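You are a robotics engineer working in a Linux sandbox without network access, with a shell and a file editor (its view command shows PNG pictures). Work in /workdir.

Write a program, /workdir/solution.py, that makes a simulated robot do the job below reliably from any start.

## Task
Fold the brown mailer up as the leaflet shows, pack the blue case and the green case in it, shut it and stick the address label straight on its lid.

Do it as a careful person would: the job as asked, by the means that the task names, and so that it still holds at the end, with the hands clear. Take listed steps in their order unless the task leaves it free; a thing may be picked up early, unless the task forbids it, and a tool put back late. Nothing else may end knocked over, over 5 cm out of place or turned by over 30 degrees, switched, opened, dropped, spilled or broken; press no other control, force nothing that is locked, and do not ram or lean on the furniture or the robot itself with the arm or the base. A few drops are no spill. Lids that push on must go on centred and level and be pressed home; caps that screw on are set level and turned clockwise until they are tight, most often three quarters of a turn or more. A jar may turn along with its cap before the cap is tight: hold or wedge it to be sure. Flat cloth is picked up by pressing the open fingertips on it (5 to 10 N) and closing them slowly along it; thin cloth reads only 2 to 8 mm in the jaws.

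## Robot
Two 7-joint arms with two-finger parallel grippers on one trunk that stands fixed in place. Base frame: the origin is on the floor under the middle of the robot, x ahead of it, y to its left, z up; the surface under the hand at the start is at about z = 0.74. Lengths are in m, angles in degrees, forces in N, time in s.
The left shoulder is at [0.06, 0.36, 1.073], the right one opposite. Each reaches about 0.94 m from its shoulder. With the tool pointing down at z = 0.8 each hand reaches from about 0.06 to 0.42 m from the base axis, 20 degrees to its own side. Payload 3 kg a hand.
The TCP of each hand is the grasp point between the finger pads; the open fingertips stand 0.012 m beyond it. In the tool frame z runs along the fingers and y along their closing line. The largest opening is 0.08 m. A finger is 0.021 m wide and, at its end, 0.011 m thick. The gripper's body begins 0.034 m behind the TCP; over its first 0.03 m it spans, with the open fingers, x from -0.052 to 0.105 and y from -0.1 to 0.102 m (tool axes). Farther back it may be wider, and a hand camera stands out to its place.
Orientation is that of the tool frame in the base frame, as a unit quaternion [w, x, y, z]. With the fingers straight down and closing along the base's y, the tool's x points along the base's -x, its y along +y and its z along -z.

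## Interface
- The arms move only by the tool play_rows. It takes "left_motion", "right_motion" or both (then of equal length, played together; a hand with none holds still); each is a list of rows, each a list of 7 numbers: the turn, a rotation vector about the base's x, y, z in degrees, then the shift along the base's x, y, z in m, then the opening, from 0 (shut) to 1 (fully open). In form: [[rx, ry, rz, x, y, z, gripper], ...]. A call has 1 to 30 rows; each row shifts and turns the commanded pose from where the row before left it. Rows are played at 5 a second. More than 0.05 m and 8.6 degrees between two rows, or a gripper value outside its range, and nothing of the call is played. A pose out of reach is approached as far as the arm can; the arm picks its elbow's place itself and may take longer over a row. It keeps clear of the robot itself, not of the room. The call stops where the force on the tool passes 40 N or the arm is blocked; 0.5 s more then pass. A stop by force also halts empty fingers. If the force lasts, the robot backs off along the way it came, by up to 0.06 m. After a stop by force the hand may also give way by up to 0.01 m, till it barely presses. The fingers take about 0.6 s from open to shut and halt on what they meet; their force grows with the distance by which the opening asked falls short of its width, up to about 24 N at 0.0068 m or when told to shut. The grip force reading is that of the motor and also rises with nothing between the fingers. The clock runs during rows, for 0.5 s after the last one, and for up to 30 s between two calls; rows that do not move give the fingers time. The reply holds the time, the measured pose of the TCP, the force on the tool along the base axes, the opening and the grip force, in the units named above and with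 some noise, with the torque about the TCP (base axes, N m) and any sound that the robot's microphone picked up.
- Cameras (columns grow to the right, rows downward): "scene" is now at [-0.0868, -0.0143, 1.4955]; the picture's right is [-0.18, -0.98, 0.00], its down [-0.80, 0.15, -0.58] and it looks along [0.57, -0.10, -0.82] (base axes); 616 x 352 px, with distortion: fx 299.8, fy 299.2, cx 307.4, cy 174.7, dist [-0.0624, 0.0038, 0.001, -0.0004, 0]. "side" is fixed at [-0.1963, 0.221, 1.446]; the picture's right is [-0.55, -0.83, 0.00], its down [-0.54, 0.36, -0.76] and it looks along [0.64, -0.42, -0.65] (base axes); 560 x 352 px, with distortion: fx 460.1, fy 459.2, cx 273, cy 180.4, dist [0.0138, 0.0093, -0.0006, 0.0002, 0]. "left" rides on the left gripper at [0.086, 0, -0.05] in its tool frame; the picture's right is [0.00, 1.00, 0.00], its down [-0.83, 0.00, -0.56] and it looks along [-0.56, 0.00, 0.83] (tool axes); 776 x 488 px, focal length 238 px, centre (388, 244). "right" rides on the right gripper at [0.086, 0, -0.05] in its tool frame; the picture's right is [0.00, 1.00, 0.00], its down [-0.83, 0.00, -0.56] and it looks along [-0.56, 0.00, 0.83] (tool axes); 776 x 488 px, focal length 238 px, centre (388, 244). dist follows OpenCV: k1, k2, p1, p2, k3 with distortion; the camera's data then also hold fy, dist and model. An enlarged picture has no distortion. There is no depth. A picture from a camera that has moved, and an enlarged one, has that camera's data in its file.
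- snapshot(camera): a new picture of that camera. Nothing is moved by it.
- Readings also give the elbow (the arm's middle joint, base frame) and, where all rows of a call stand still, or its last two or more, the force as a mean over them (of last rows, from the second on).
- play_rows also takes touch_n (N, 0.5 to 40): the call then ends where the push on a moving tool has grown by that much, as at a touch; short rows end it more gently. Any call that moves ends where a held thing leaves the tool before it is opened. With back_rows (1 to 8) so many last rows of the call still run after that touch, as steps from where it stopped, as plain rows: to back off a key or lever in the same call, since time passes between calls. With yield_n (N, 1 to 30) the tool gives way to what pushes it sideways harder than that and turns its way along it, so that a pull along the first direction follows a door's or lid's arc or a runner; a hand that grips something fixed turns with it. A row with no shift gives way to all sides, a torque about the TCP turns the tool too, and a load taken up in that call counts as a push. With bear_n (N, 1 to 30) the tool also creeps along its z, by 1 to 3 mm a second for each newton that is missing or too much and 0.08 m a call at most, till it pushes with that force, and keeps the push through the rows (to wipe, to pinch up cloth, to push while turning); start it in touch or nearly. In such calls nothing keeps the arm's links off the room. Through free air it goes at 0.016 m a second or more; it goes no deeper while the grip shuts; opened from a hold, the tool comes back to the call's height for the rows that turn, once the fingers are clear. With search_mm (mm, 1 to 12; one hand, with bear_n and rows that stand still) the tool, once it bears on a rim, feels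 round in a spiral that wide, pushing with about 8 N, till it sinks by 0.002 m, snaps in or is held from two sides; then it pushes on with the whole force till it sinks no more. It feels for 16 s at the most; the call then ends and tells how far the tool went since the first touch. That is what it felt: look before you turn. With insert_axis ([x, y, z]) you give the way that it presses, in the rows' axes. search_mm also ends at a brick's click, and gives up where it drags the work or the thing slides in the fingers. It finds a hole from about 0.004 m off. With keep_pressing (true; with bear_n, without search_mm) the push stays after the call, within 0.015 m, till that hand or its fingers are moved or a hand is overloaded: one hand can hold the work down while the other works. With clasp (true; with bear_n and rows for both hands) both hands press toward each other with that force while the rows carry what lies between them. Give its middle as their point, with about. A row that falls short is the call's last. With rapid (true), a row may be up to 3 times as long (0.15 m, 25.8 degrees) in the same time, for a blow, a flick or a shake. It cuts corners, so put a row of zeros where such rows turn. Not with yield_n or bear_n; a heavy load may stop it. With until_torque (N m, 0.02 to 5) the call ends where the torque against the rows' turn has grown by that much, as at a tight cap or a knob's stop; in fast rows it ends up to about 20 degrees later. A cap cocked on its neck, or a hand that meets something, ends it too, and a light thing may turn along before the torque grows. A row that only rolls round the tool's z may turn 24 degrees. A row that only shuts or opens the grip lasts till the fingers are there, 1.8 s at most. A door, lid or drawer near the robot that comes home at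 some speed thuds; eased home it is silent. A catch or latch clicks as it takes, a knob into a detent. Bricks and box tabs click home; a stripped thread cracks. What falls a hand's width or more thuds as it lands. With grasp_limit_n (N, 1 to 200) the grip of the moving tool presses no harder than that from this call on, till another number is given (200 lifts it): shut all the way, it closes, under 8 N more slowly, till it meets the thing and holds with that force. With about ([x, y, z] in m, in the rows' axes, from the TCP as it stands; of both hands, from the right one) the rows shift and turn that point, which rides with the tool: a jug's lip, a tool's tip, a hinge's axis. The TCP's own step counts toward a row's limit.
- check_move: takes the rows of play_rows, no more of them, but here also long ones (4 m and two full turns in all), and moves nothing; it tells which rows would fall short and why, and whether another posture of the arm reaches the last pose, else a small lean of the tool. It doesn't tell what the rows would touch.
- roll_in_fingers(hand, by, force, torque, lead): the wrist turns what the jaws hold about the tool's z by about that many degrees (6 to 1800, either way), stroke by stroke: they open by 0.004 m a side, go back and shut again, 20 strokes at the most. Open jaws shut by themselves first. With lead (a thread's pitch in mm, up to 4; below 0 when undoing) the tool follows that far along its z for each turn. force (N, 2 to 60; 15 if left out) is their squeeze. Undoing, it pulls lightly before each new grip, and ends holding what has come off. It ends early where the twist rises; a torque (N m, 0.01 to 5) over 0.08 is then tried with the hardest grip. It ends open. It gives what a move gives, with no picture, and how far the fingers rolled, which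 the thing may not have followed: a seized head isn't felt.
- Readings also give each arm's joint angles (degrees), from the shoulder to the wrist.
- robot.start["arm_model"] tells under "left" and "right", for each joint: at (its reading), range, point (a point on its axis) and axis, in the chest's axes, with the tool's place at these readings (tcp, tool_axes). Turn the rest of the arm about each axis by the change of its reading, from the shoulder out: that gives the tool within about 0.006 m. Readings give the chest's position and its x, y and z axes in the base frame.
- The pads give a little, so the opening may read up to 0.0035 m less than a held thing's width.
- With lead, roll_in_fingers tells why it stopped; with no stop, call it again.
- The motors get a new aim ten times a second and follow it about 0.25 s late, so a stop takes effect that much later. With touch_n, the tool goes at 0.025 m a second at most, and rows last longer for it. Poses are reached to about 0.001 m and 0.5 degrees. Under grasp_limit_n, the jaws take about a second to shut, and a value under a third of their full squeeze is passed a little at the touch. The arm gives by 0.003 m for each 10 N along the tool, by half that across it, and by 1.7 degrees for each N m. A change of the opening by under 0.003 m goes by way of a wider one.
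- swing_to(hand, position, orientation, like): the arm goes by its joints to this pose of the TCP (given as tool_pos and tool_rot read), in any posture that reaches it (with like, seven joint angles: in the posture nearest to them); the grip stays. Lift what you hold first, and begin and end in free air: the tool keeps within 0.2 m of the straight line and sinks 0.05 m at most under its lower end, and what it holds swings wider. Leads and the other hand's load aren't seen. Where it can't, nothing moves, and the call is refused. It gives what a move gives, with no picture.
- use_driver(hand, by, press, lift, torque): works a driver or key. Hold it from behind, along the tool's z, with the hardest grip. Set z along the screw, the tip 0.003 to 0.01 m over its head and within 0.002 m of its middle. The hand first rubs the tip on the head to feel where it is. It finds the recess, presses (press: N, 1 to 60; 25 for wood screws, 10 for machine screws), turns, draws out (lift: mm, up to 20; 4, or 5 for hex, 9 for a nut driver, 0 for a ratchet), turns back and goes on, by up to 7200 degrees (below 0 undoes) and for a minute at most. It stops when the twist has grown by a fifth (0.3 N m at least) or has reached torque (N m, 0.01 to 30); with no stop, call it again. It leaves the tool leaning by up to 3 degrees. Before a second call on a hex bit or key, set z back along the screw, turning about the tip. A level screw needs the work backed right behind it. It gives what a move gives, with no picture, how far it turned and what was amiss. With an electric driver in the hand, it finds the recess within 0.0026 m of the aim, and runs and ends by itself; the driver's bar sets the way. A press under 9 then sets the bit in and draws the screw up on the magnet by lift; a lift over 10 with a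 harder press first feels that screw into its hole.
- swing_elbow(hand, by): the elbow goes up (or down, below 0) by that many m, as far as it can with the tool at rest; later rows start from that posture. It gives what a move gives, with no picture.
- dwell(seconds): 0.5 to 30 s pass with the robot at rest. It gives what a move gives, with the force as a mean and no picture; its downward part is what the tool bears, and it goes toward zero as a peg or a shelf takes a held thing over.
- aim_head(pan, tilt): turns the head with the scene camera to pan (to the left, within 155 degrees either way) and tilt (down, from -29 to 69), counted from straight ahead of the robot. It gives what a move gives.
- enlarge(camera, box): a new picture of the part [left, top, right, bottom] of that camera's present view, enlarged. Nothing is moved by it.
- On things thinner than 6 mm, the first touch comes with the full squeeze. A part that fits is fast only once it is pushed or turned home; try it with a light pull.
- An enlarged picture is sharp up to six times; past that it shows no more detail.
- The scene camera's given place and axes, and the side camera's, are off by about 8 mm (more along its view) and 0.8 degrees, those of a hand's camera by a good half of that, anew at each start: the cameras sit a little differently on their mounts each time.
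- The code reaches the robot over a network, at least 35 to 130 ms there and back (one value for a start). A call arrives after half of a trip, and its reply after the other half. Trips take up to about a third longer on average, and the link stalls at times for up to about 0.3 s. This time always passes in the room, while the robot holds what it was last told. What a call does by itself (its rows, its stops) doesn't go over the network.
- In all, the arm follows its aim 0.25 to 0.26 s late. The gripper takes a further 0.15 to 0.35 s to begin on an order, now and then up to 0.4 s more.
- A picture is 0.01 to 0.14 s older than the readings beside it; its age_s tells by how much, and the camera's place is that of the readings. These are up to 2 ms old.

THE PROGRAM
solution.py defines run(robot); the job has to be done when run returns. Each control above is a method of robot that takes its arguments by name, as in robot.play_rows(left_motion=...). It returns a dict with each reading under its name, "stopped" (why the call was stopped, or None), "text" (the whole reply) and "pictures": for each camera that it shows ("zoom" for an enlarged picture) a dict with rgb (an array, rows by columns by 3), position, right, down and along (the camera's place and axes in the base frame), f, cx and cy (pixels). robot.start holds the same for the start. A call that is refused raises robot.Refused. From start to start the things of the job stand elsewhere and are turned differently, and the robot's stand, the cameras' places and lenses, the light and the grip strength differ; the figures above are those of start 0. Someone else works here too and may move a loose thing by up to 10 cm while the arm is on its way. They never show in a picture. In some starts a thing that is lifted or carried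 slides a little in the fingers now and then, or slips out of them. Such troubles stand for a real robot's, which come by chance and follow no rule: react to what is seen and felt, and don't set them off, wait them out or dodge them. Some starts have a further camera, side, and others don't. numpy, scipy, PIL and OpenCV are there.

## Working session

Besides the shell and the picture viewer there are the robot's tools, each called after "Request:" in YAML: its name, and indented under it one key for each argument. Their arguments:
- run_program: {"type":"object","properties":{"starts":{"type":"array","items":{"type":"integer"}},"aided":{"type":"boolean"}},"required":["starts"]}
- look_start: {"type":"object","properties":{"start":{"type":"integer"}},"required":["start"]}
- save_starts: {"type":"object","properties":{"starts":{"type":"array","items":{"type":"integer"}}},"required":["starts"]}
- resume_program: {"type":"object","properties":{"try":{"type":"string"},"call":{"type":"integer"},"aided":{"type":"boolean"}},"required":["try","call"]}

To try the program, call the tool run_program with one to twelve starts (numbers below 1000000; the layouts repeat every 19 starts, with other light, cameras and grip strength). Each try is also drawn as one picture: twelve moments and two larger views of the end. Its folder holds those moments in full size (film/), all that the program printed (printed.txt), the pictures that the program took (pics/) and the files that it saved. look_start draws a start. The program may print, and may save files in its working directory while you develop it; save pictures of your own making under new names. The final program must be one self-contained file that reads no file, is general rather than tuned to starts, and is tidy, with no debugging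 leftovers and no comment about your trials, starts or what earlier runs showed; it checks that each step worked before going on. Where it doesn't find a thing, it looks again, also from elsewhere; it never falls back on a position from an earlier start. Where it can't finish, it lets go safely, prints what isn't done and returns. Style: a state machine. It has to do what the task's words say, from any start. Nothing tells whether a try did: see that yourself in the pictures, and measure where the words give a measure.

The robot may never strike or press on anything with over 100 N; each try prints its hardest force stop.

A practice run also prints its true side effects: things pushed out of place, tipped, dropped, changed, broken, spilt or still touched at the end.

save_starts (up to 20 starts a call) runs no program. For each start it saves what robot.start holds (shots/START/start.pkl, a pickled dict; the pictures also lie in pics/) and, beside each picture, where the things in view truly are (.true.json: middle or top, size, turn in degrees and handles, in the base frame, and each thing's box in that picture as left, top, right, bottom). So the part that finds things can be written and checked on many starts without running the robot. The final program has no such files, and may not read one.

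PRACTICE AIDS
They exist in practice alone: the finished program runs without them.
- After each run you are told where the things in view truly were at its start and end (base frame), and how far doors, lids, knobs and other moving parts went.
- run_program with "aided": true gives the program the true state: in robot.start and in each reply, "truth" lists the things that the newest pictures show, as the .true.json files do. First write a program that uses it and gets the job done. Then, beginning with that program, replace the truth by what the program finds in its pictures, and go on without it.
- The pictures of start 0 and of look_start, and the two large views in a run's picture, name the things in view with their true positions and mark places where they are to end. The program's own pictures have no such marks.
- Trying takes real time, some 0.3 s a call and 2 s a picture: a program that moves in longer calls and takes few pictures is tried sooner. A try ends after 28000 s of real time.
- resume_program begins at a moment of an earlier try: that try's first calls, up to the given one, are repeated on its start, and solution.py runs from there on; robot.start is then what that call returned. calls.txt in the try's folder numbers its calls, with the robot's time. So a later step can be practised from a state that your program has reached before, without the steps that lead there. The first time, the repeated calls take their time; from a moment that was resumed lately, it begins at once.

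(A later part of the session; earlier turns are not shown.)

Request:
run_program:
  starts: [4,6,8,16,2,9,13,11]
  aided: true

```text
start 4: the program ran to its end; ended at 247 s after 213 calls; force stops 4, the hardest at 40 N; side effects: none; picture: runs/064_start4/film.png
truly, at the start (base frame, m): brown mailer middle [0.342, -0.054, 0.741], turned -113.0 degrees; case middle [0.504, 0.095, 0.748], turned 81.0 degrees; brown mailer inside top [0.346, -0.055, 0.743], turned -113.0 degrees; case middle [0.417, 0.22, 0.748], turned -35.0 degrees; address label middle [0.513, -0.339, 0.815], turned -90.0 degrees; label feeder middle [0.563, -0.339, 0.777], turned -90.0 degrees; leaflet middle [0.777, -0.147, 0.873], turned -93.0 degrees; brown mailer right lid wing middle [0.442, -0.196, 0.741], turned to 0.0 degrees (shut 90.0, open 0.0); brown mailer tuck flap middle [0.542, -0.137, 0.741], turned to -0.0 degrees (shut 90.0, open 0.0); brown mailer left inner wall middle [0.41, 0.109, 0.741], turned to -0.0 degrees (shut 90.0, open 0.0); brown mailer left wall top middle [0.398, 0.08, 0.741], turned to -0.0 degrees (shut 90.0, open 0.0); brown mailer left back ear middle [0.448, 0.01, 0.741], turned to 0.0 degrees (shut 90.0, open 0.0); brown mailer left lid wing middle [0.514, -0.025, 0.741], turned to 0.0 degrees (shut 90.0, open 0.0); brown mailer left outer wall middle [0.386, 0.05, 0.741], turned to -0.0 degrees (shut 90.0, open 0.0); brown mailer lid middle [0.478, -0.111, 0.741], turned to -0.0 degrees (shut 90.0, open 0.0); brown mailer right back ear middle [0.371, -0.174, 0.741], turned to 0.0 degrees (shut 90.0, open 0.0)
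truly, at the end (base frame, m): brown mailer middle [0.36, 0.036, 0.742], turned -93.0 degrees; case middle [0.704, 0.237, 0.748], turned 90.0 degrees; brown mailer inside top [0.364, 0.036, 0.743], turned -93.0 degrees; case middle [0.625, 0.237, 0.748], turned -90.0 degrees; address label middle [0.513, -0.339, 0.815], turned -90.0 degrees; guide pin middle [0.34, 0.365, 0.792], turned -90.0 degrees; small black plate middle [0.455, 0.375, 0.76], turned -90.0 degrees; guide pin middle [0.29, 0.365, 0.792], turned -90.0 degrees; label feeder middle [0.563, -0.339, 0.777], turned -90.0 degrees; small black plate middle [0.455, 0.455, 0.76], turned -90.0 degrees; ribbed rest middle [0.455, 0.415, 0.748], turned -90.0 degrees; pin block middle [0.315, 0.365, 0.752], turned -90.0 degrees; brown mailer left inner wall middle [0.369, 0.212, 0.742], turned to -0.0 degrees (shut 90.0, open 0.0); gripper head middle [0.555, 0.545, 0.793], turned -90.0 degrees; brown mailer left wall top middle [0.368, 0.181, 0.742], turned to 0.3 degrees (shut 90.0, open 0.0); brown mailer left outer wall middle [0.366, 0.148, 0.742], turned to -0.0 degrees (shut 90.0, open 0.0)
truly, parts that move: brown mailer right lid wing turns from 90 (shut) to 0 (open) degrees: 0 at the start, 0 to 0 on the way, 0 at the end; brown mailer tuck flap turns from 90 (shut) to 0 (open) degrees: -0 at the start, -0 to -0 on the way, -0 at the end; brown mailer left inner wall turns from 90 (shut) to 0 (open) degrees: -0 at the start, -0 to -0 on the way, -0 at the end; brown mailer left wall top turns from 90 (shut) to 0 (open) degrees: -0 at the start, -0 to -0 on the way, -0 at the end; brown mailer left back ear turns from 90 (shut) to 0 (open) degrees: 0 at the start, 0 to 0 on the way, 0 at the end;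 brown mailer left lid wing turns from 90 (shut) to 0 (open) degrees: 0 at the start, 0 to 0 on the way, 0 at the end; brown mailer left outer wall turns from 90 (shut) to 0 (open) degrees: -0 at the start, -0 to -0 on the way, 0 at the end; brown mailer lid turns from 90 (shut) to 0 (open) degrees: -0 at the start, -0 to -0 on the way, -0 at the end
Not done: raising the front wall; raising the tuck flap; sta

start 6: the program ran to its end; ended at 451 s after 355 calls; force stops 0; side effects: none; picture: runs/064_start6/film.png
truly, at the start (base frame, m): brown mailer middle [0.631, -0.062, 0.742], turned -117.0 degrees; case middle [0.731, 0.275, 0.748], turned 156.0 degrees; brown mailer inside top [0.635, -0.064, 0.743], turned -117.0 degrees; case middle [0.781, 0.133, 0.748], turned -16.0 degrees; address label middle [0.797, -0.39, 0.815], turned -119.0 degrees; guide pin middle [0.59, 0.365, 0.792], turned -90.0 degrees; guide pin middle [0.64, 0.365, 0.792], turned -90.0 degrees; pin block middle [0.615, 0.365, 0.752], turned -90.0 degrees; brown mailer left front ear middle [0.612, 0.059, 0.742], turned to -0.0 degrees (shut 90.0, open 0.0); brown mailer right inner wall middle [0.551, -0.22, 0.742], turned to -0.0 degrees (shut 90.0, open 0.0); brown mailer right wall top middle [0.566, -0.192, 0.742], turned to -0.0 degrees (shut 90.0, open 0.0); brown mailer right back ear middle [0.651, -0.184, 0.742], turned to -0.0 degrees (shut 90.0, open 0.0); brown mailer right lid wing middle [0.72, -0.212, 0.742], turned to -0.0 degrees (shut 90.0, open 0.0); brown mailer right outer wall middle [0.58, -0.163, 0.742], turned to -0.0 degrees (shut 90.0, open 0.0); brown mailer left inner wall middle [0.711, 0.095, 0.742], turned to -0.0 degrees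 (shut 90.0, open 0.0); brown mailer left wall top middle [0.697, 0.067, 0.742], turned to -0.0 degrees (shut 90.0, open 0.0)
truly, at the end (base frame, m): brown mailer middle [0.549, 0.011, 0.742], turned -93.0 degrees; case middle [0.711, 0.239, 0.748], turned -90.0 degrees; brown mailer inside top [0.553, 0.011, 0.743], turned -93.0 degrees; case middle [0.791, 0.242, 0.748], turned -90.0 degrees; address label middle [0.797, -0.39, 0.815], turned -119.0 degrees; guide pin middle [0.59, 0.365, 0.792], turned -86.0 degrees; guide pin middle [0.639, 0.365, 0.792], turned -90.0 degrees; pin block middle [0.615, 0.365, 0.752], turned -90.0 degrees; brown mailer right inner wall middle [0.54, -0.16, 0.758], turned to 24.5 degrees (shut 90.0, open 0.0); brown mailer left inner wall middle [0.559, 0.187, 0.742], turned to 0.7 degrees (shut 90.0, open 0.0); brown mailer left front ear middle [0.501, 0.113, 0.768], turned to -15.2 degrees (shut 90.0, open 0.0); brown mailer left wall top middle [0.557, 0.156, 0.742], turned to -0.6 degrees (shut 90.0, open 0.0); brown mailer left lid wing middle [0.633, 0.099, 0.837], turned to 1.3 degrees (shut 90.0, open 0.0); brown mailer right wall top middle [0.541, -0.134, 0.742], turned to 9.0 degrees (shut 90.0, open 0.0); brown mailer right lid wing middle [0.621, -0.086, 0.838], turned to 5.7 degrees (shut 90.0, open 0.0); brown mailer left outer wall middle [0.556, 0.123, 0.742], turned to -0.1 degrees (shut 90.0, open 0.0)
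truly, parts that move: brown mailer left front ear turns from 90 (shut) to 0 (open) degrees: -0 at the start, -0 to -0 on the way, -0 at the end; brown mailer right inner wall turns from 90 (shut) to 0 (open) degrees: -0 at the start, -0 to -0 on the way, -0 at the end; brown mailer right wall top turns from 90 (shut) to 0 (open) degrees: -0 at the start, -0 to -0 on the way, -0 at the end; brown mailer right back ear turns from 90 (shut) to 0 (open) degrees: -0 at the start, -0 to -0 on the way, -0 at the end; brown mailer right lid wing turns from 90 (shut) to 0 (open) degrees: -0 at the start, -0 to -0 on the way, -0 at the end; brown mailer right outer wall turns from 90 (shut) to 0 (open) degrees: -0 at the start, -0 to -0 on the way, 0 at the end; brown mailer left inner wall turns from 90 (shut) to 0 (open) degrees: -0 at the start, -0 to -0 on the way, -0 at the end; brown mailer left wall top turns from 90 (shut) to 0 (open) degrees: -0 at the start, -0 to -0 on the way, -0 at the end
Not done: rolling the right side in; setting the front wall

start 8: the program ran to its end; ended at 474 s after 365 calls; force stops 0; side effects: none; picture: runs/064_start8/film.png
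truly, at the start (base frame, m): brown mailer middle [0.528, -0.121, 0.741], turned -104.0 degrees; case middle [0.734, 0.2, 0.748], turned 80.0 degrees; brown mailer inside top [0.532, -0.122, 0.743], turned -104.0 degrees; case middle [0.669, 0.064, 0.748], turned -111.0 degrees; address label middle [0.65, -0.473, 0.815], turned -63.0 degrees; brown mailer left inner wall middle [0.571, 0.051, 0.741], turned to -0.0 degrees (shut 90.0, open 0.0); guide pin middle [0.54, 0.315, 0.792], turned -90.0 degrees; brown mailer left wall top middle [0.563, 0.02, 0.741], turned to -0.0 degrees (shut 90.0, open 0.0); small black plate middle [0.655, 0.325, 0.76], turned -90.0 degrees; guide pin middle [0.49, 0.315, 0.792], turned -90.0 degrees; brown mailer left outer wall middle [0.555, -0.011, 0.741], turned to -0.0 degrees (shut 90.0, open 0.0); brown mailer left back ear middle [0.623, -0.042, 0.741], turned to 0.0 degrees (shut 90.0, open 0.0); pin block middle [0.515, 0.315, 0.752], turned -90.0 degrees; brown mailer right inner wall middle [0.486, -0.292, 0.741], turned to -0.0 degrees (shut 90.0, open 0.0); brown mailer right wall top middle [0.494, -0.261, 0.741], turned to -0.0 degrees (shut 90.0, open 0.0); brown mailer right back ear middle [0.575, -0.235, 0.741], turned to 0.0 degrees (shut 90.0, open 0.0)
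truly, at the end (base frame, m): brown mailer middle [0.467, -0.036, 0.742], turned -94.0 degrees; case middle [0.707, 0.167, 0.748], turned 90.0 degrees; brown mailer inside top [0.471, -0.036, 0.743], turned -94.0 degrees; case middle [0.627, 0.169, 0.748], turned -90.0 degrees; address label middle [0.65, -0.473, 0.815], turned -63.0 degrees; guide pin middle [0.49, 0.315, 0.792], turned -90.0 degrees; guide pin middle [0.54, 0.315, 0.792], turned -90.0 degrees; pin block middle [0.515, 0.315, 0.752], turned -90.0 degrees; brown mailer right inner wall middle [0.456, -0.207, 0.76], turned to 4.4 degrees (shut 90.0, open 0.0); brown mailer right lid wing middle [0.536, -0.134, 0.838], turned to 5.0 degrees (shut 90.0, open 0.0); nest tray middle [0.515, 0.49, 0.757], turned -90.0 degrees; brown mailer right wall top middle [0.457, -0.18, 0.743], turned to 28.7 degrees (shut 90.0, open 0.0); brown mailer right front ear middle [0.433, -0.114, 0.771], turned to 90.5 degrees (shut 90.0, open 0.0); brown mailer right outer wall middle [0.46, -0.149, 0.742], turned to 0.0 degrees (shut 90.0, open 0.0); brown mailer right back ear middle [0.499, -0.116, 0.774], turned to 96.3 degrees (shut 90.0, open 0.0); small black plate middle [0.655, 0.325, 0.76], turned -90.0 degrees
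truly, parts that move: brown mailer left inner wall turns from 90 (shut) to 0 (open) degrees: -0 at the start, -0 to -0 on the way, -0 at the end; brown mailer left wall top turns from 90 (shut) to 0 (open) degrees: -0 at the start, -0 to -0 on the way, -0 at the end; brown mailer left outer wall turns from 90 (shut) to 0 (open) degrees: -0 at the start, -0 to -0 on the way, -0 at the end; brown mailer left back ear turns from 90 (shut) to 0 (open) degrees: 0 at the start, 0 to 0 on the way, 0 at the end; brown mailer right inner wall turns from 90 (shut) to 0 (open) degrees: -0 at the start, -0 to -0 on the way, -0 at the end; brown mailer right wall top turns from 90 (shut) to 0 (open) degrees: -0 at the start, -0 to -0 on the way, 0 at the end; brown mailer right back ear turns from 90 (shut) to 0 (open) degrees: 0 at the start, 0 to 0 on the way, 0 at the end; brown mailer right outer wall turns from 90 (shut) to 0 (open) degrees: -0 at the start, -0 to -0 on the way, -0 at the end
Not done: rolling the right side in; setting the front wall

start 16: the program ran to its end; ended at 510 s after 398 calls; force stops 0; side effects: none; picture: runs/064_start16/film.png
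truly, at the start (base frame, m): brown mailer middle [0.612, -0.153, 0.742], turned -59.0 degrees; case middle [0.623, 0.162, 0.748], turned -140.0 degrees; brown mailer inside top [0.615, -0.151, 0.743], turned -59.0 degrees; case middle [0.512, 0.279, 0.748], turned 19.0 degrees; address label middle [0.496, -0.402, 0.815], turned -59.0 degrees; label feeder middle [0.539, -0.377, 0.777], turned -59.0 degrees; brown mailer right front ear middle [0.601, -0.276, 0.742], turned to -0.0 degrees (shut 90.0, open 0.0); brown mailer front wall middle [0.548, -0.191, 0.742], turned to -0.0 degrees (shut 90.0, open 0.0); brown mailer right outer wall middle [0.67, -0.249, 0.742], turned to -0.0 degrees (shut 90.0, open 0.0); brown mailer right wall top middle [0.687, -0.277, 0.742], turned to -0.0 degrees (shut 90.0, open 0.0); brown mailer left lid wing middle [0.689, 0.003, 0.742], turned to -0.0 degrees (shut 90.0, open 0.0); brown mailer right inner wall middle [0.703, -0.303, 0.742], turned to -0.0 degrees (shut 90.0, open 0.0); guide pin middle [0.54, 0.365, 0.792], turned -90.0 degrees; brown mailer left back ear middle [0.622, -0.03, 0.742], turned to 0.0 degrees (shut 90.0, open 0.0); brown mailer left inner wall middle [0.52, -0.002, 0.742], turned to -0.0 degrees (shut 90.0, open 0.0); small black plate middle [0.655, 0.375, 0.76], turned -90.0 degrees
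truly, at the end (base frame, m): brown mailer middle [0.487, 0.03, 0.742], turned -93.0 degrees; case middle [0.723, 0.232, 0.748], turned -90.0 degrees; brown mailer inside top [0.491, 0.03, 0.743], turned -93.0 degrees; case middle [0.644, 0.233, 0.748], turned 90.0 degrees; address label middle [0.496, -0.402, 0.815], turned -59.0 degrees; guide pin middle [0.49, 0.366, 0.792], turned -90.0 degrees; guide pin middle [0.54, 0.365, 0.792], turned -89.0 degrees; label feeder middle [0.539, -0.377, 0.777], turned -59.0 degrees; pin block middle [0.515, 0.365, 0.752], turned -90.0 degrees; brown mailer left inner wall middle [0.494, 0.207, 0.742], turned to 0.6 degrees (shut 90.0, open 0.0); brown mailer left lid wing middle [0.567, 0.12, 0.838], turned to 1.3 degrees (shut 90.0, open 0.0); brown mailer left front ear middle [0.438, 0.132, 0.768], turned to -13.3 degrees (shut 90.0, open 0.0); brown mailer left wall top middle [0.493, 0.175, 0.742], turned to -0.5 degrees (shut 90.0, open 0.0); brown mailer right inner wall middle [0.479, -0.141, 0.759], turned to 26.2 degrees (shut 90.0, open 0.0); nest tray middle [0.515, 0.54, 0.757], turned -90.0 degrees; small black plate middle [0.655, 0.375, 0.76], turned -90.0 degrees
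truly, parts that move: brown mailer right front ear turns from 90 (shut) to 0 (open) degrees: -0 at the start, -0 to -0 on the way, -0 at the end; brown mailer front wall turns from 90 (shut) to 0 (open) degrees: -0 at the start, -0 to -0 on the way, -0 at the end; brown mailer right outer wall turns from 90 (shut) to 0 (open) degrees: -0 at the start, -0 to -0 on the way, -0 at the end; brown mailer right wall top turns from 90 (shut) to 0 (open) degrees: -0 at the start, -0 to -0 on the way, -0 at the end; brown mailer left lid wing turns from 90 (shut) to 0 (open) degrees: -0 at the start, -0 to -0 on the way, -0 at the end; brown mailer right inner wall turns from 90 (shut) to 0 (open) degrees: -0 at the start, -0 to -0 on the way, -0 at the end; brown mailer left back ear turns from 90 (shut) to 0 (open) degrees: 0 at the start, 0 to 0 on the way, 0 at the end; brown mailer left inner wall turns from 90 (shut) to 0 (open) degrees: -0 at the start, -0 to -0 on the way, -0 at the end
Not done: rolling the right side in; setting the front wall

start 2: the program ran to its end; ended at 629 s after 516 calls; force stops 2, the hardest at 44 N; side effects: none; picture: runs/064_start2/film.png
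truly, at the start (base frame, m): brown mailer middle [0.56, -0.1, 0.742], turned -161.0 degrees; case middle [0.498, 0.273, 0.748], turned 46.0 degrees; brown mailer inside top [0.562, -0.104, 0.743], turned -161.0 degrees; case middle [0.46, 0.135, 0.748], turned 155.0 degrees; address label middle [0.571, -0.422, 0.815], turned -104.0 degrees; guide pin middle [0.49, 0.365, 0.792], turned -90.0 degrees; small black plate middle [0.605, 0.375, 0.76], turned -90.0 degrees; guide pin middle [0.44, 0.365, 0.792], turned -90.0 degrees; brown mailer lid middle [0.608, -0.239, 0.742], turned to -0.0 degrees (shut 90.0, open 0.0); brown mailer tuck flap middle [0.631, -0.305, 0.742], turned to 0.0 degrees (shut 90.0, open 0.0); label feeder middle [0.619, -0.434, 0.777], turned -104.0 degrees; ribbed rest middle [0.605, 0.415, 0.748], turned -90.0 degrees; brown mailer right lid wing middle [0.52, -0.269, 0.742], turned to -0.0 degrees (shut 90.0, open 0.0); pin block middle [0.465, 0.365, 0.752], turned -90.0 degrees; brown mailer back wall middle [0.585, -0.17, 0.742], turned to -0.1 degrees (shut 90.0, open 0.0); brown mailer left lid wing middle [0.696, -0.209, 0.742], turned to -0.0 degrees (shut 90.0, open 0.0)
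truly, at the end (base frame, m): brown mailer middle [0.477, -0.038, 0.741], turned -87.0 degrees; case middle [0.705, 0.246, 0.748], turned 90.0 degrees; brown mailer inside top [0.481, -0.038, 0.743], turned -87.0 degrees; case middle [0.624, 0.246, 0.748], turned 90.0 degrees; address label middle [0.571, -0.422, 0.815], turned -104.0 degrees; guide pin middle [0.44, 0.365, 0.792], turned -90.0 degrees; guide pin middle [0.49, 0.365, 0.792], turned -90.0 degrees; pin block middle [0.465, 0.365, 0.752], turned -90.0 degrees; brown mailer right inner wall middle [0.483, -0.151, 0.808], turned to 81.3 degrees (shut 90.0, open 0.0); brown mailer right lid wing middle [0.529, -0.127, 0.843], turned to 14.9 degrees (shut 90.0, open 0.0); brown mailer right wall top middle [0.484, -0.166, 0.784], turned to 2.8 degrees (shut 90.0, open 0.0); small black plate middle [0.605, 0.375, 0.76], turned -90.0 degrees; label feeder middle [0.619, -0.434, 0.777], turned -104.0 degrees; brown mailer right outer wall middle [0.483, -0.143, 0.761], turned to 43.0 degrees (shut 90.0, open 0.0); small black plate middle [0.605, 0.455, 0.76], turned -90.0 degrees; brown mailer right front ear middle [0.452, -0.121, 0.771], turned to 87.2 degrees (shut 90.0, open 0.0)
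truly, parts that move: brown mailer lid turns from 90 (shut) to 0 (open) degrees: -0 at the start, -0 to -0 on the way, -0 at the end; brown mailer tuck flap turns from 90 (shut) to 0 (open) degrees: 0 at the start, 0 to 0 on the way, 0 at the end; brown mailer right lid wing turns from 90 (shut) to 0 (open) degrees: -0 at the start, -0 to -0 on the way, 0 at the end; brown mailer back wall turns from 90 (shut) to 0 (open) degrees: -0.1 at the start, -0.1 to -0.1 on the way, -0.1 at the end; brown mailer left lid wing turns from 90 (shut) to 0 (open) degrees: -0 at the start, -0 to -0 on the way, 0 at the end; brown mailer right back ear turns from 90 (shut) to 0 (open) degrees: -0 at the start, -0 to -0 on the way, -0 at the end; brown mailer right inner wall turns from 90 (shut) to 0 (open) degrees: -0 at the start, -0 to -0 on the way, -0 at the end; brown mailer right wall top turns from 90 (shut) to 0 (open) degrees: -0 at the start, -0 to -0 on the way, -0 at the end
Not done: rolling the right side in; setting the front wall

start 9: the program ran to its end; ended at 329 s after 240 calls; force stops 2, the hardest at 40 N; side effects: none; picture: runs/064_start9/film.png
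truly, at the start (base frame, m): brown mailer middle [0.452, -0.288, 0.742], turned 23.0 degrees; case middle [0.349, 0.041, 0.748], turned -102.0 degrees; brown mailer inside top [0.451, -0.285, 0.743], turned 23.0 degrees; case middle [0.536, 0.036, 0.748], turned -21.0 degrees; address label middle [0.549, -0.439, 0.815], turned -118.0 degrees; brown mailer left front ear middle [0.389, -0.394, 0.742], turned to -0.0 degrees (shut 90.0, open 0.0); label feeder middle [0.593, -0.462, 0.777], turned -118.0 degrees; brown mailer front wall middle [0.481, -0.357, 0.742], turned to -0.0 degrees (shut 90.0, open 0.0); brown mailer left outer wall middle [0.349, -0.332, 0.742], turned to -0.0 degrees (shut 90.0, open 0.0); brown mailer left wall top middle [0.319, -0.345, 0.742], turned to -0.0 degrees (shut 90.0, open 0.0); brown mailer left inner wall middle [0.29, -0.357, 0.742], turned to -0.0 degrees (shut 90.0, open 0.0); brown mailer right front ear middle [0.572, -0.317, 0.742], turned to -0.0 degrees (shut 90.0, open 0.0); brown mailer tuck flap middle [0.368, -0.089, 0.742], turned to 0.0 degrees (shut 90.0, open 0.0); brown mailer left back ear middle [0.332, -0.26, 0.742], turned to 0.0 degrees (shut 90.0, open 0.0); brown mailer right lid wing middle [0.48, -0.117, 0.742], turned to -0.0 degrees (shut 90.0, open 0.0); brown mailer lid middle [0.395, -0.153, 0.742], turned to -0.0 degrees (shut 90.0, open 0.0)
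truly, at the end (base frame, m): brown mailer middle [0.368, -0.058, 0.742], turned -87.0 degrees; case middle [0.625, 0.149, 0.748], turned -90.0 degrees; brown mailer inside top [0.372, -0.058, 0.743], turned -87.0 degrees; case middle [0.705, 0.149, 0.748], turned -90.0 degrees; address label middle [0.549, -0.439, 0.815], turned -118.0 degrees; guide pin middle [0.39, 0.265, 0.792], turned -90.0 degrees; guide pin middle [0.34, 0.265, 0.792], turned -90.0 degrees; small black plate middle [0.505, 0.355, 0.76], turned -90.0 degrees; small black plate middle [0.505, 0.275, 0.76], turned -90.0 degrees; pin block middle [0.365, 0.265, 0.752], turned -90.0 degrees; ribbed rest middle [0.505, 0.315, 0.748], turned -90.0 degrees; nest tray middle [0.365, 0.44, 0.757], turned -90.0 degrees; gripper head middle [0.605, 0.445, 0.793], turned -90.0 degrees; brown mailer right inner wall middle [0.377, -0.234, 0.742], turned to -0.0 degrees (shut 90.0, open 0.0); brown mailer right wall top middle [0.375, -0.203, 0.742], turned to 0.2 degrees (shut 90.0, open 0.0); label feeder middle [0.593, -0.462, 0.777], turned -118.0 degrees
truly, parts that move: brown mailer left front ear turns from 90 (shut) to 0 (open) degrees: -0 at the start, -0 to -0 on the way, 0 at the end; brown mailer front wall turns from 90 (shut) to 0 (open) degrees: -0 at the start, -0 to -0 on the way, -0 at the end; brown mailer left outer wall turns from 90 (shut) to 0 (open) degrees: -0 at the start, -0 to -0 on the way, -0 at the end; brown mailer left wall top turns from 90 (shut) to 0 (open) degrees: -0 at the start, -0 to -0 on the way, -0 at the end; brown mailer left inner wall turns from 90 (shut) to 0 (open) degrees: -0 at the start, -0 to -0 on the way, -0 at the end; brown mailer right front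 ear turns from 90 (shut) to 0 (open) degrees: -0 at the start, -0 to -0 on the way, 0 at the end; brown mailer tuck flap turns from 90 (shut) to 0 (open) degrees: 0 at the start, 0 to 0 on the way, 0 at the end; brown mailer left back ear turns from 90 (shut) to 0 (open) degrees: 0 at the start, 0 to 0 on the way, 0 at the end
Not done: raising the front wall; raising the tuck flap; sta

start 13: the program ran to its end; ended at 1087 s after 874 calls; force stops 0; side effects: none; picture: runs/064_start13/film.png
truly, at the start (base frame, m): brown mailer middle [0.671, -0.094, 0.742], turned 155.0 degrees; case middle [0.522, 0.176, 0.748], turned 105.0 degrees; brown mailer inside top [0.669, -0.098, 0.743], turned 155.0 degrees; case middle [0.772, 0.157, 0.748], turned -65.0 degrees; address label middle [0.661, -0.47, 0.815], turned -90.0 degrees; guide pin middle [0.59, 0.315, 0.792], turned -90.0 degrees; brown mailer tuck flap middle [0.58, -0.29, 0.742], turned to 0.0 degrees (shut 90.0, open 0.0); brown mailer lid middle [0.609, -0.228, 0.742], turned to -0.0 degrees (shut 90.0, open 0.0); guide pin middle [0.54, 0.315, 0.792], turned -90.0 degrees; brown mailer left lid wing middle [0.693, -0.266, 0.742], turned to -0.0 degrees (shut 90.0, open 0.0); label feeder middle [0.711, -0.47, 0.777], turned -90.0 degrees; brown mailer right lid wing middle [0.525, -0.188, 0.742], turned to -0.0 degrees (shut 90.0, open 0.0); brown mailer back wall middle [0.64, -0.162, 0.742], turned to -0.1 degrees (shut 90.0, open 0.0); small black plate middle [0.705, 0.325, 0.76], turned -90.0 degrees; pin block middle [0.565, 0.315, 0.752], turned -90.0 degrees; brown mailer left back ear middle [0.731, -0.202, 0.742], turned to 0.0 degrees (shut 90.0, open 0.0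)
truly, at the end (base frame, m): brown mailer middle [0.503, -0.1, 0.741], turned -84.0 degrees; case middle [0.499, -0.103, 0.751], turned -88.0 degrees; brown mailer inside top [0.507, -0.099, 0.743], turned -84.0 degrees; case middle [0.504, -0.104, 0.767], turned -87.0 degrees; address label middle [0.507, -0.119, 0.8], turned -84.0 degrees; guide pin middle [0.54, 0.315, 0.792], turned -90.0 degrees; guide pin middle [0.59, 0.315, 0.792], turned -91.0 degrees; brown mailer right wall top middle [0.511, -0.18, 0.799], turned to 92.4 degrees (shut 90.0, open 0.0); brown mailer right front ear middle [0.482, -0.182, 0.771], turned to 89.3 degrees (shut 90.0, open 0.0); pin block middle [0.565, 0.315, 0.752], turned -90.0 degrees; brown mailer right outer wall middle [0.511, -0.183, 0.771], turned to 89.4 degrees (shut 90.0, open 0.0); brown mailer right lid wing middle [0.517, -0.169, 0.778], turned to 93.8 degrees (shut 90.0, open 0.0); brown mailer right inner wall middle [0.511, -0.176, 0.771], turned to 86.9 degrees (shut 90.0, open 0.0); brown mailer right back ear middle [0.539, -0.177, 0.77], turned to 89.3 degrees (shut 90.0, open 0.0); nest tray middle [0.565, 0.49, 0.757], turned -90.0 degrees; brown mailer lid middle [0.509, -0.099, 0.799], turned to 95.4 degrees (shut 90.0, open 0.0)
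truly, parts that move: brown mailer tuck flap turns from 90 (shut) to 0 (open) degrees: 0 at the start, 0 to 0 on the way, 0 at the end; brown mailer lid turns from 90 (shut) to 0 (open) degrees: -0 at the start, -0 to -0 on the way, -0 at the end; brown mailer left lid wing turns from 90 (shut) to 0 (open) degrees: -0 at the start, -0 to -0 on the way, -0 at the end; brown mailer right lid wing turns from 90 (shut) to 0 (open) degrees: -0 at the start, -0 to -0 on the way, -0 at the end; brown mailer back wall turns from 90 (shut) to 0 (open) degrees: -0.1 at the start, -0.1 to -0.1 on the way, -0.1 at the end; brown mailer left back ear turns from 90 (shut) to 0 (open) degrees: 0 at the start, 0 to 0 on the way, 0 at the end; brown mailer right back ear turns from 90 (shut) to 0 (open) degrees: -0 at the start, -0 to -0 on the way, -0 at the end; brown mailer front wall turns from 90 (shut) to 0 (open) degrees: -0 at the start, -0 to -0 on the way, -0 at the end
The mailer is folded, packed, shut and labelled.

start 11: the program ran to its end; ended at 561 s after 469 calls; force stops 3, the hardest at 46 N; side effects: none; picture: runs/064_start11/film.png
truly, at the start (base frame, m): brown mailer middle [0.574, -0.162, 0.742], turned -42.0 degrees; case middle [0.523, 0.212, 0.748], turned -62.0 degrees; brown mailer inside top [0.577, -0.159, 0.743], turned -42.0 degrees; case middle [0.684, 0.151, 0.748], turned 144.0 degrees; address label middle [0.561, -0.444, 0.815], turned -69.0 degrees; brown mailer left lid wing middle [0.602, 0.009, 0.742], turned to -0.0 degrees (shut 90.0, open 0.0); guide pin middle [0.49, 0.365, 0.792], turned -90.0 degrees; guide pin middle [0.54, 0.365, 0.792], turned -90.0 degrees; brown mailer left back ear middle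 [0.548, -0.042, 0.742], turned to 0.0 degrees (shut 90.0, open 0.0); brown mailer left inner wall middle [0.442, -0.045, 0.742], turned to -0.0 degrees (shut 90.0, open 0.0); brown mailer left wall top middle [0.466, -0.066, 0.742], turned to -0.0 degrees (shut 90.0, open 0.0); label feeder middle [0.608, -0.426, 0.777], turned -69.0 degrees; brown mailer front wall middle [0.525, -0.218, 0.742], turned to -0.0 degrees (shut 90.0, open 0.0); pin block middle [0.515, 0.365, 0.752], turned -90.0 degrees; brown mailer left outer wall middle [0.49, -0.087, 0.742], turned to -0.0 degrees (shut 90.0, open 0.0); brown mailer right front ear middle [0.6, -0.283, 0.742], turned to -0.0 degrees (shut 90.0, open 0.0)
truly, at the end (base frame, m): brown mailer middle [0.527, -0.032, 0.741], turned -72.0 degrees; case middle [0.656, 0.246, 0.748], turned -90.0 degrees; brown mailer inside top [0.531, -0.031, 0.743], turned -72.0 degrees; case middle [0.736, 0.249, 0.748], turned 90.0 degrees; address label middle [0.561, -0.444, 0.815], turned -69.0 degrees; guide pin middle [0.49, 0.365, 0.792], turned -90.0 degrees; guide pin middle [0.54, 0.365, 0.792], turned -90.0 degrees; pin block middle [0.515, 0.365, 0.752], turned -90.0 degrees; label feeder middle [0.608, -0.426, 0.777], turned -69.0 degrees; brown mailer right wall top middle [0.563, -0.144, 0.792], turned to 21.4 degrees (shut 90.0, open 0.0); brown mailer right lid wing middle [0.57, -0.101, 0.837], turned to 70.0 degrees (shut 90.0, open 0.0); brown mailer right inner wall middle [0.555, -0.118, 0.799], turned to 96.9 degrees (shut 90.0, open 0.0); brown mailer left lid wing middle [0.536, 0.068, 0.842], turned to -1.2 degrees (shut 90.0, open 0.0); brown mailer right front ear middle [0.52, -0.118, 0.773], turned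 to 89.2 degrees (shut 90.0, open 0.0); nest tray middle [0.515, 0.54, 0.757], turned -90.0 degrees; small black plate middle [0.655, 0.375, 0.76], turned -90.0 degrees
truly, parts that move: brown mailer left lid wing turns from 90 (shut) to 0 (open) degrees: -0 at the start, -0 to -0 on the way, -0 at the end; brown mailer left back ear turns from 90 (shut) to 0 (open) degrees: 0 at the start, 0 to 0 on the way, 0 at the end; brown mailer left inner wall turns from 90 (shut) to 0 (open) degrees: -0 at the start, -0 to -0 on the way, -0 at the end; brown mailer left wall top turns from 90 (shut) to 0 (open) degrees: -0 at the start, -0 to -0 on the way, -0 at the end; brown mailer front wall turns from 90 (shut) to 0 (open) degrees: -0 at the start, -0 to -0 on the way, -0 at the end; brown mailer left outer wall turns from 90 (shut) to 0 (open) degrees: -0 at the start, -0 to -0 on the way, -0 at the end; brown mailer right front ear turns from 90 (shut) to 0 (open) degrees: -0 at the start, -0 to -0 on the way, -0 at the end; brown mailer left front ear turns from 90 (shut) to 0 (open) degrees: -0 at the start, -0 to -0 on the way, -0 at the end
Not done: rolling the right side in; setting the front wall
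```

```bash
cd /workdir; mkdir -p data; for k in 4 6 8 16 2 9 13 11; do cp -r runs/064_start$k data/; done; du -sh data; ls data/064_start13 data/064_start13/film; ls data/064_start13/pics | wc -l; for k in 4 9 6 8 16; do echo "== $k"; grep PRINT runs/064_start$k/log.txt | cut -c7-200; done
```

```text
487M	data
data/064_start13:
calls.txt
film
film.png
log.txt
looks.pkl
pics
printed.txt
solution.py

data/064_start13/film:
00_0s.png
01_30s.png
02_79s.png
03_115s.png
04_166s.png
05_263s.png
06_364s.png
07_562s.png
08_659s.png
09_772s.png
10_958s.png
11_1087s.png
716
== 4
SURVEY t7 #7 @342 -54 -113 
CLEAR t49 #55 @342 -54 -113 
ARRANGE t110 #114 @357 36 -92 
FRONT_FLAP t139 #140 @357 36 -92 
Trouble raising the front wall: the left hand was stopped: stopped in row 5 (left hand): the force on the tool passed its limit at 40 N (the readings are from after the stop); the commanded pose
FRONT_FLAP t178 #169 @357 36 -92 
Trouble raising the front wall: the front wall slipped off the finger
FRONT_FLAP t206 #187 @359 36 -92 
Trouble raising the front wall: the front wall slipped off the finger
FRONT_FLAP t233 #205 @360 36 -92 
Trouble raising the front wall: the front wall slipped off the finger
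Not done: raising the front wall; raising the tuck flap; standing the back wall up; standing the front wall up; folding the right ears in; raising the right side; rolling the right side in; sett
== 9
SURVEY t7 #7 @452 -288 23 
CLEAR t49 #55 @452 -288 23 
ARRANGE t101 #92 @429 -129 22 
Trouble turning the blank toward the robot: the left hand was stopped: out of reach
ARRANGE t184 #148 @367 -57 -87 
FRONT_FLAP t230 #179 @367 -58 -87 
Trouble raising the front wall: the front wall slipped off the finger
FRONT_FLAP t258 #197 @368 -58 -87 
Trouble raising the front wall: the front wall slipped off the finger
FRONT_FLAP t285 #214 @368 -58 -87 
Trouble raising the front wall: the front wall slipped off the finger
FRONT_FLAP t314 #232 @368 -58 -87 
Trouble raising the front wall: the front wall slipped off the finger
Not done: raising the front wall; raising the tuck flap; standing the back wall up; standing the front wall up; folding the right ears in; raising the right side; rolling the right side in; sett
== 6
SURVEY t7 #7 @631 -62 -117 
CLEAR t52 #55 @631 -62 -117 
ARRANGE t95 #90 @557 -83 -98 
FRONT_FLAP t144 #129 @567 -85 -95 fw=34
TUCK_FLAP t176 #150 @562 -83 -97 tuck=37
BACK_WALL t179 #152 @562 -83 -97 
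Trouble standing the back wall up: the left hand was stopped: out of reach
BACK_WALL t250 #206 @562 -83 -97 bw=123 lid=5 lbe=-12 llw=4 rbe=-12
FRONT_WALL t315 #254 @559 11 -89 fw=85 bw=77 lfe=-15 rfe=-15
RIGHT_EARS t351 #294 @548 11 -94 lbe=-9 rfe=88 rbe=96 rlw=6
RIGHT_FLAP t379 #314 @550 11 -93 rwt=9 riw=24
RIGHT_WALL t390 #318 @550 11 -93 
Trouble rolling the right side in: the left hand was stopped: stopped in row 5 (left hand): the arm was blocked (hand on something outside); the commanded pose is now the measured one
RIGHT_WALL t405 #327 @550 11 -93 
Trouble rolling the right side in: the left hand was stopped: stopped in row 5 (left hand): the arm was blocked (hand on something outside); the commanded pose is now the measured one
RIGHT_WALL t419 #336 @550 11 -93 
Trouble rolling the right side in: the left hand was stopped: stopped in row 5 (left hand): the arm was blocked (hand on something outside); the commanded pose is now the measured one
RIGHT_WALL t434 #345 @550 11 -93 
Trouble rolling the right side in: the left hand was stopped: stopped in row 5 (left hand): the arm was blocked (hand on something outside); the commanded pose is now the measured one
Not done: rolling the right side in; setting the front wall upright; folding the left ears in; raising the left side; rolling the left side in; packing the cases; folding the lid's left wing; fo
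== 8
SURVEY t7 #7 @528 -121 -104 
CLEAR t48 #55 @528 -121 -104 
ARRANGE t81 #78 @469 -102 -90 
FRONT_FLAP t129 #116 @479 -104 -86 fw=34
TUCK_FLAP t159 #136 @475 -103 -87 
Trouble raising the tuck flap: the tuck flap stands at only 1 degrees
TUCK_FLAP t190 #159 @470 -103 -89 tuck=36
BACK_WALL t193 #161 @470 -103 -89 
Trouble standing the back wall up: the left hand was stopped: out of reach
BACK_WALL t268 #216 @471 -102 -89 bw=85 lid=6 lbe=-12 rbe=-12
FRONT_WALL t332 #263 @477 -36 -90 fw=85 bw=80 lfe=-14 rfe=-14
RIGHT_EARS t368 #303 @466 -37 -94 lbe=-8 rfe=91 rbe=96 rlw=5
RIGHT_FLAP t400 #324 @467 -37 -94 rwt=29 riw=4
RIGHT_WALL t411 #328 @467 -37 -94 
Trouble rolling the right side in: the left hand was stopped: stopped in row 5 (left hand): the arm was blocked (hand on something outside); the commanded pose is now the measured one
RIGHT_WALL t427 #337 @467 -37 -94 
Trouble rolling the right side in: the left hand was stopped: stopped in row 5 (left hand): the arm was blocked (hand on something outside); the commanded pose is now the measured one
RIGHT_WALL t441 #346 @467 -37 -94 
Trouble rolling the right side in: the left hand was stopped: stopped in row 5 (left hand): the arm was blocked (hand on something outside); the commanded pose is now the measured one
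RIGHT_WALL t456 #355 @467 -37 -94 
Trouble rolling the right side in: the left hand was stopped: stopped in row 5 (left hand): the arm was blocked (hand on something outside); the commanded pose is now the measured one
Not done: rolling the right side in; setting the front wall upright; folding the left ears in; raising the left side; rolling the left side in; packing the cases; folding the lid's left wing; fo
== 16
SURVEY t7 #7 @612 -153 -59 
CLEAR t47 #55 @612 -153 -59 
ARRANGE t102 #92 @487 -44 -89 
FRONT_FLAP t150 #131 @497 -45 -85 fw=35
TUCK_FLAP t181 #152 @493 -44 -86 
Trouble raising the tuck flap: the tuck flap stands at only 1 degrees
TUCK_FLAP t213 #175 @493 -44 -86 
Trouble raising the tuck flap: the tuck flap stands at only 1 degrees
TUCK_FLAP t248 #199 @490 -44 -87 tuck=36
BACK_WALL t310 #248 @489 -44 -88 bw=85 lid=6 lbe=-12 rbe=-12
FRONT_WALL t374 #296 @496 30 -89 fw=84 bw=79 lfe=-14 rfe=-14
RIGHT_EARS t408 #336 @486 30 -93 lbe=-8 rfe=90 rbe=95 rlw=6
RIGHT_FLAP t438 #357 @487 30 -93 rwt=9 riw=26
RIGHT_WALL t449 #361 @487 30 -93 
Trouble rolling the right side in: the left hand was stopped: stopped in row 5 (left hand): the arm was blocked (hand on something outside); the commanded pose is now the measured one
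RIGHT_WALL t464 #370 @487 30 -93 
Trouble rolling the right side in: the left hand was stopped: stopped in row 5 (left hand): the arm was blocked (hand on something outside); the commanded pose is now the measured one
RIGHT_WALL t479 #379 @487 30 -93 
Trouble rolling the right side in: the left hand was stopped: stopped in row 5 (left hand): the arm was blocked (hand on something outside); the commanded pose is now the measured one
RIGHT_WALL t494 #388 @487 30 -93 
Trouble rolling the right side in: the left hand was stopped: stopped in row 5 (left hand): the arm was blocked (hand on something outside); the commanded pose is now the measured one
Not done: rolling the right side in; setting the front wall upright; folding the left ears in; raising the left side; rolling the left side in; packing the cases; folding the lid's left wing; fo
```

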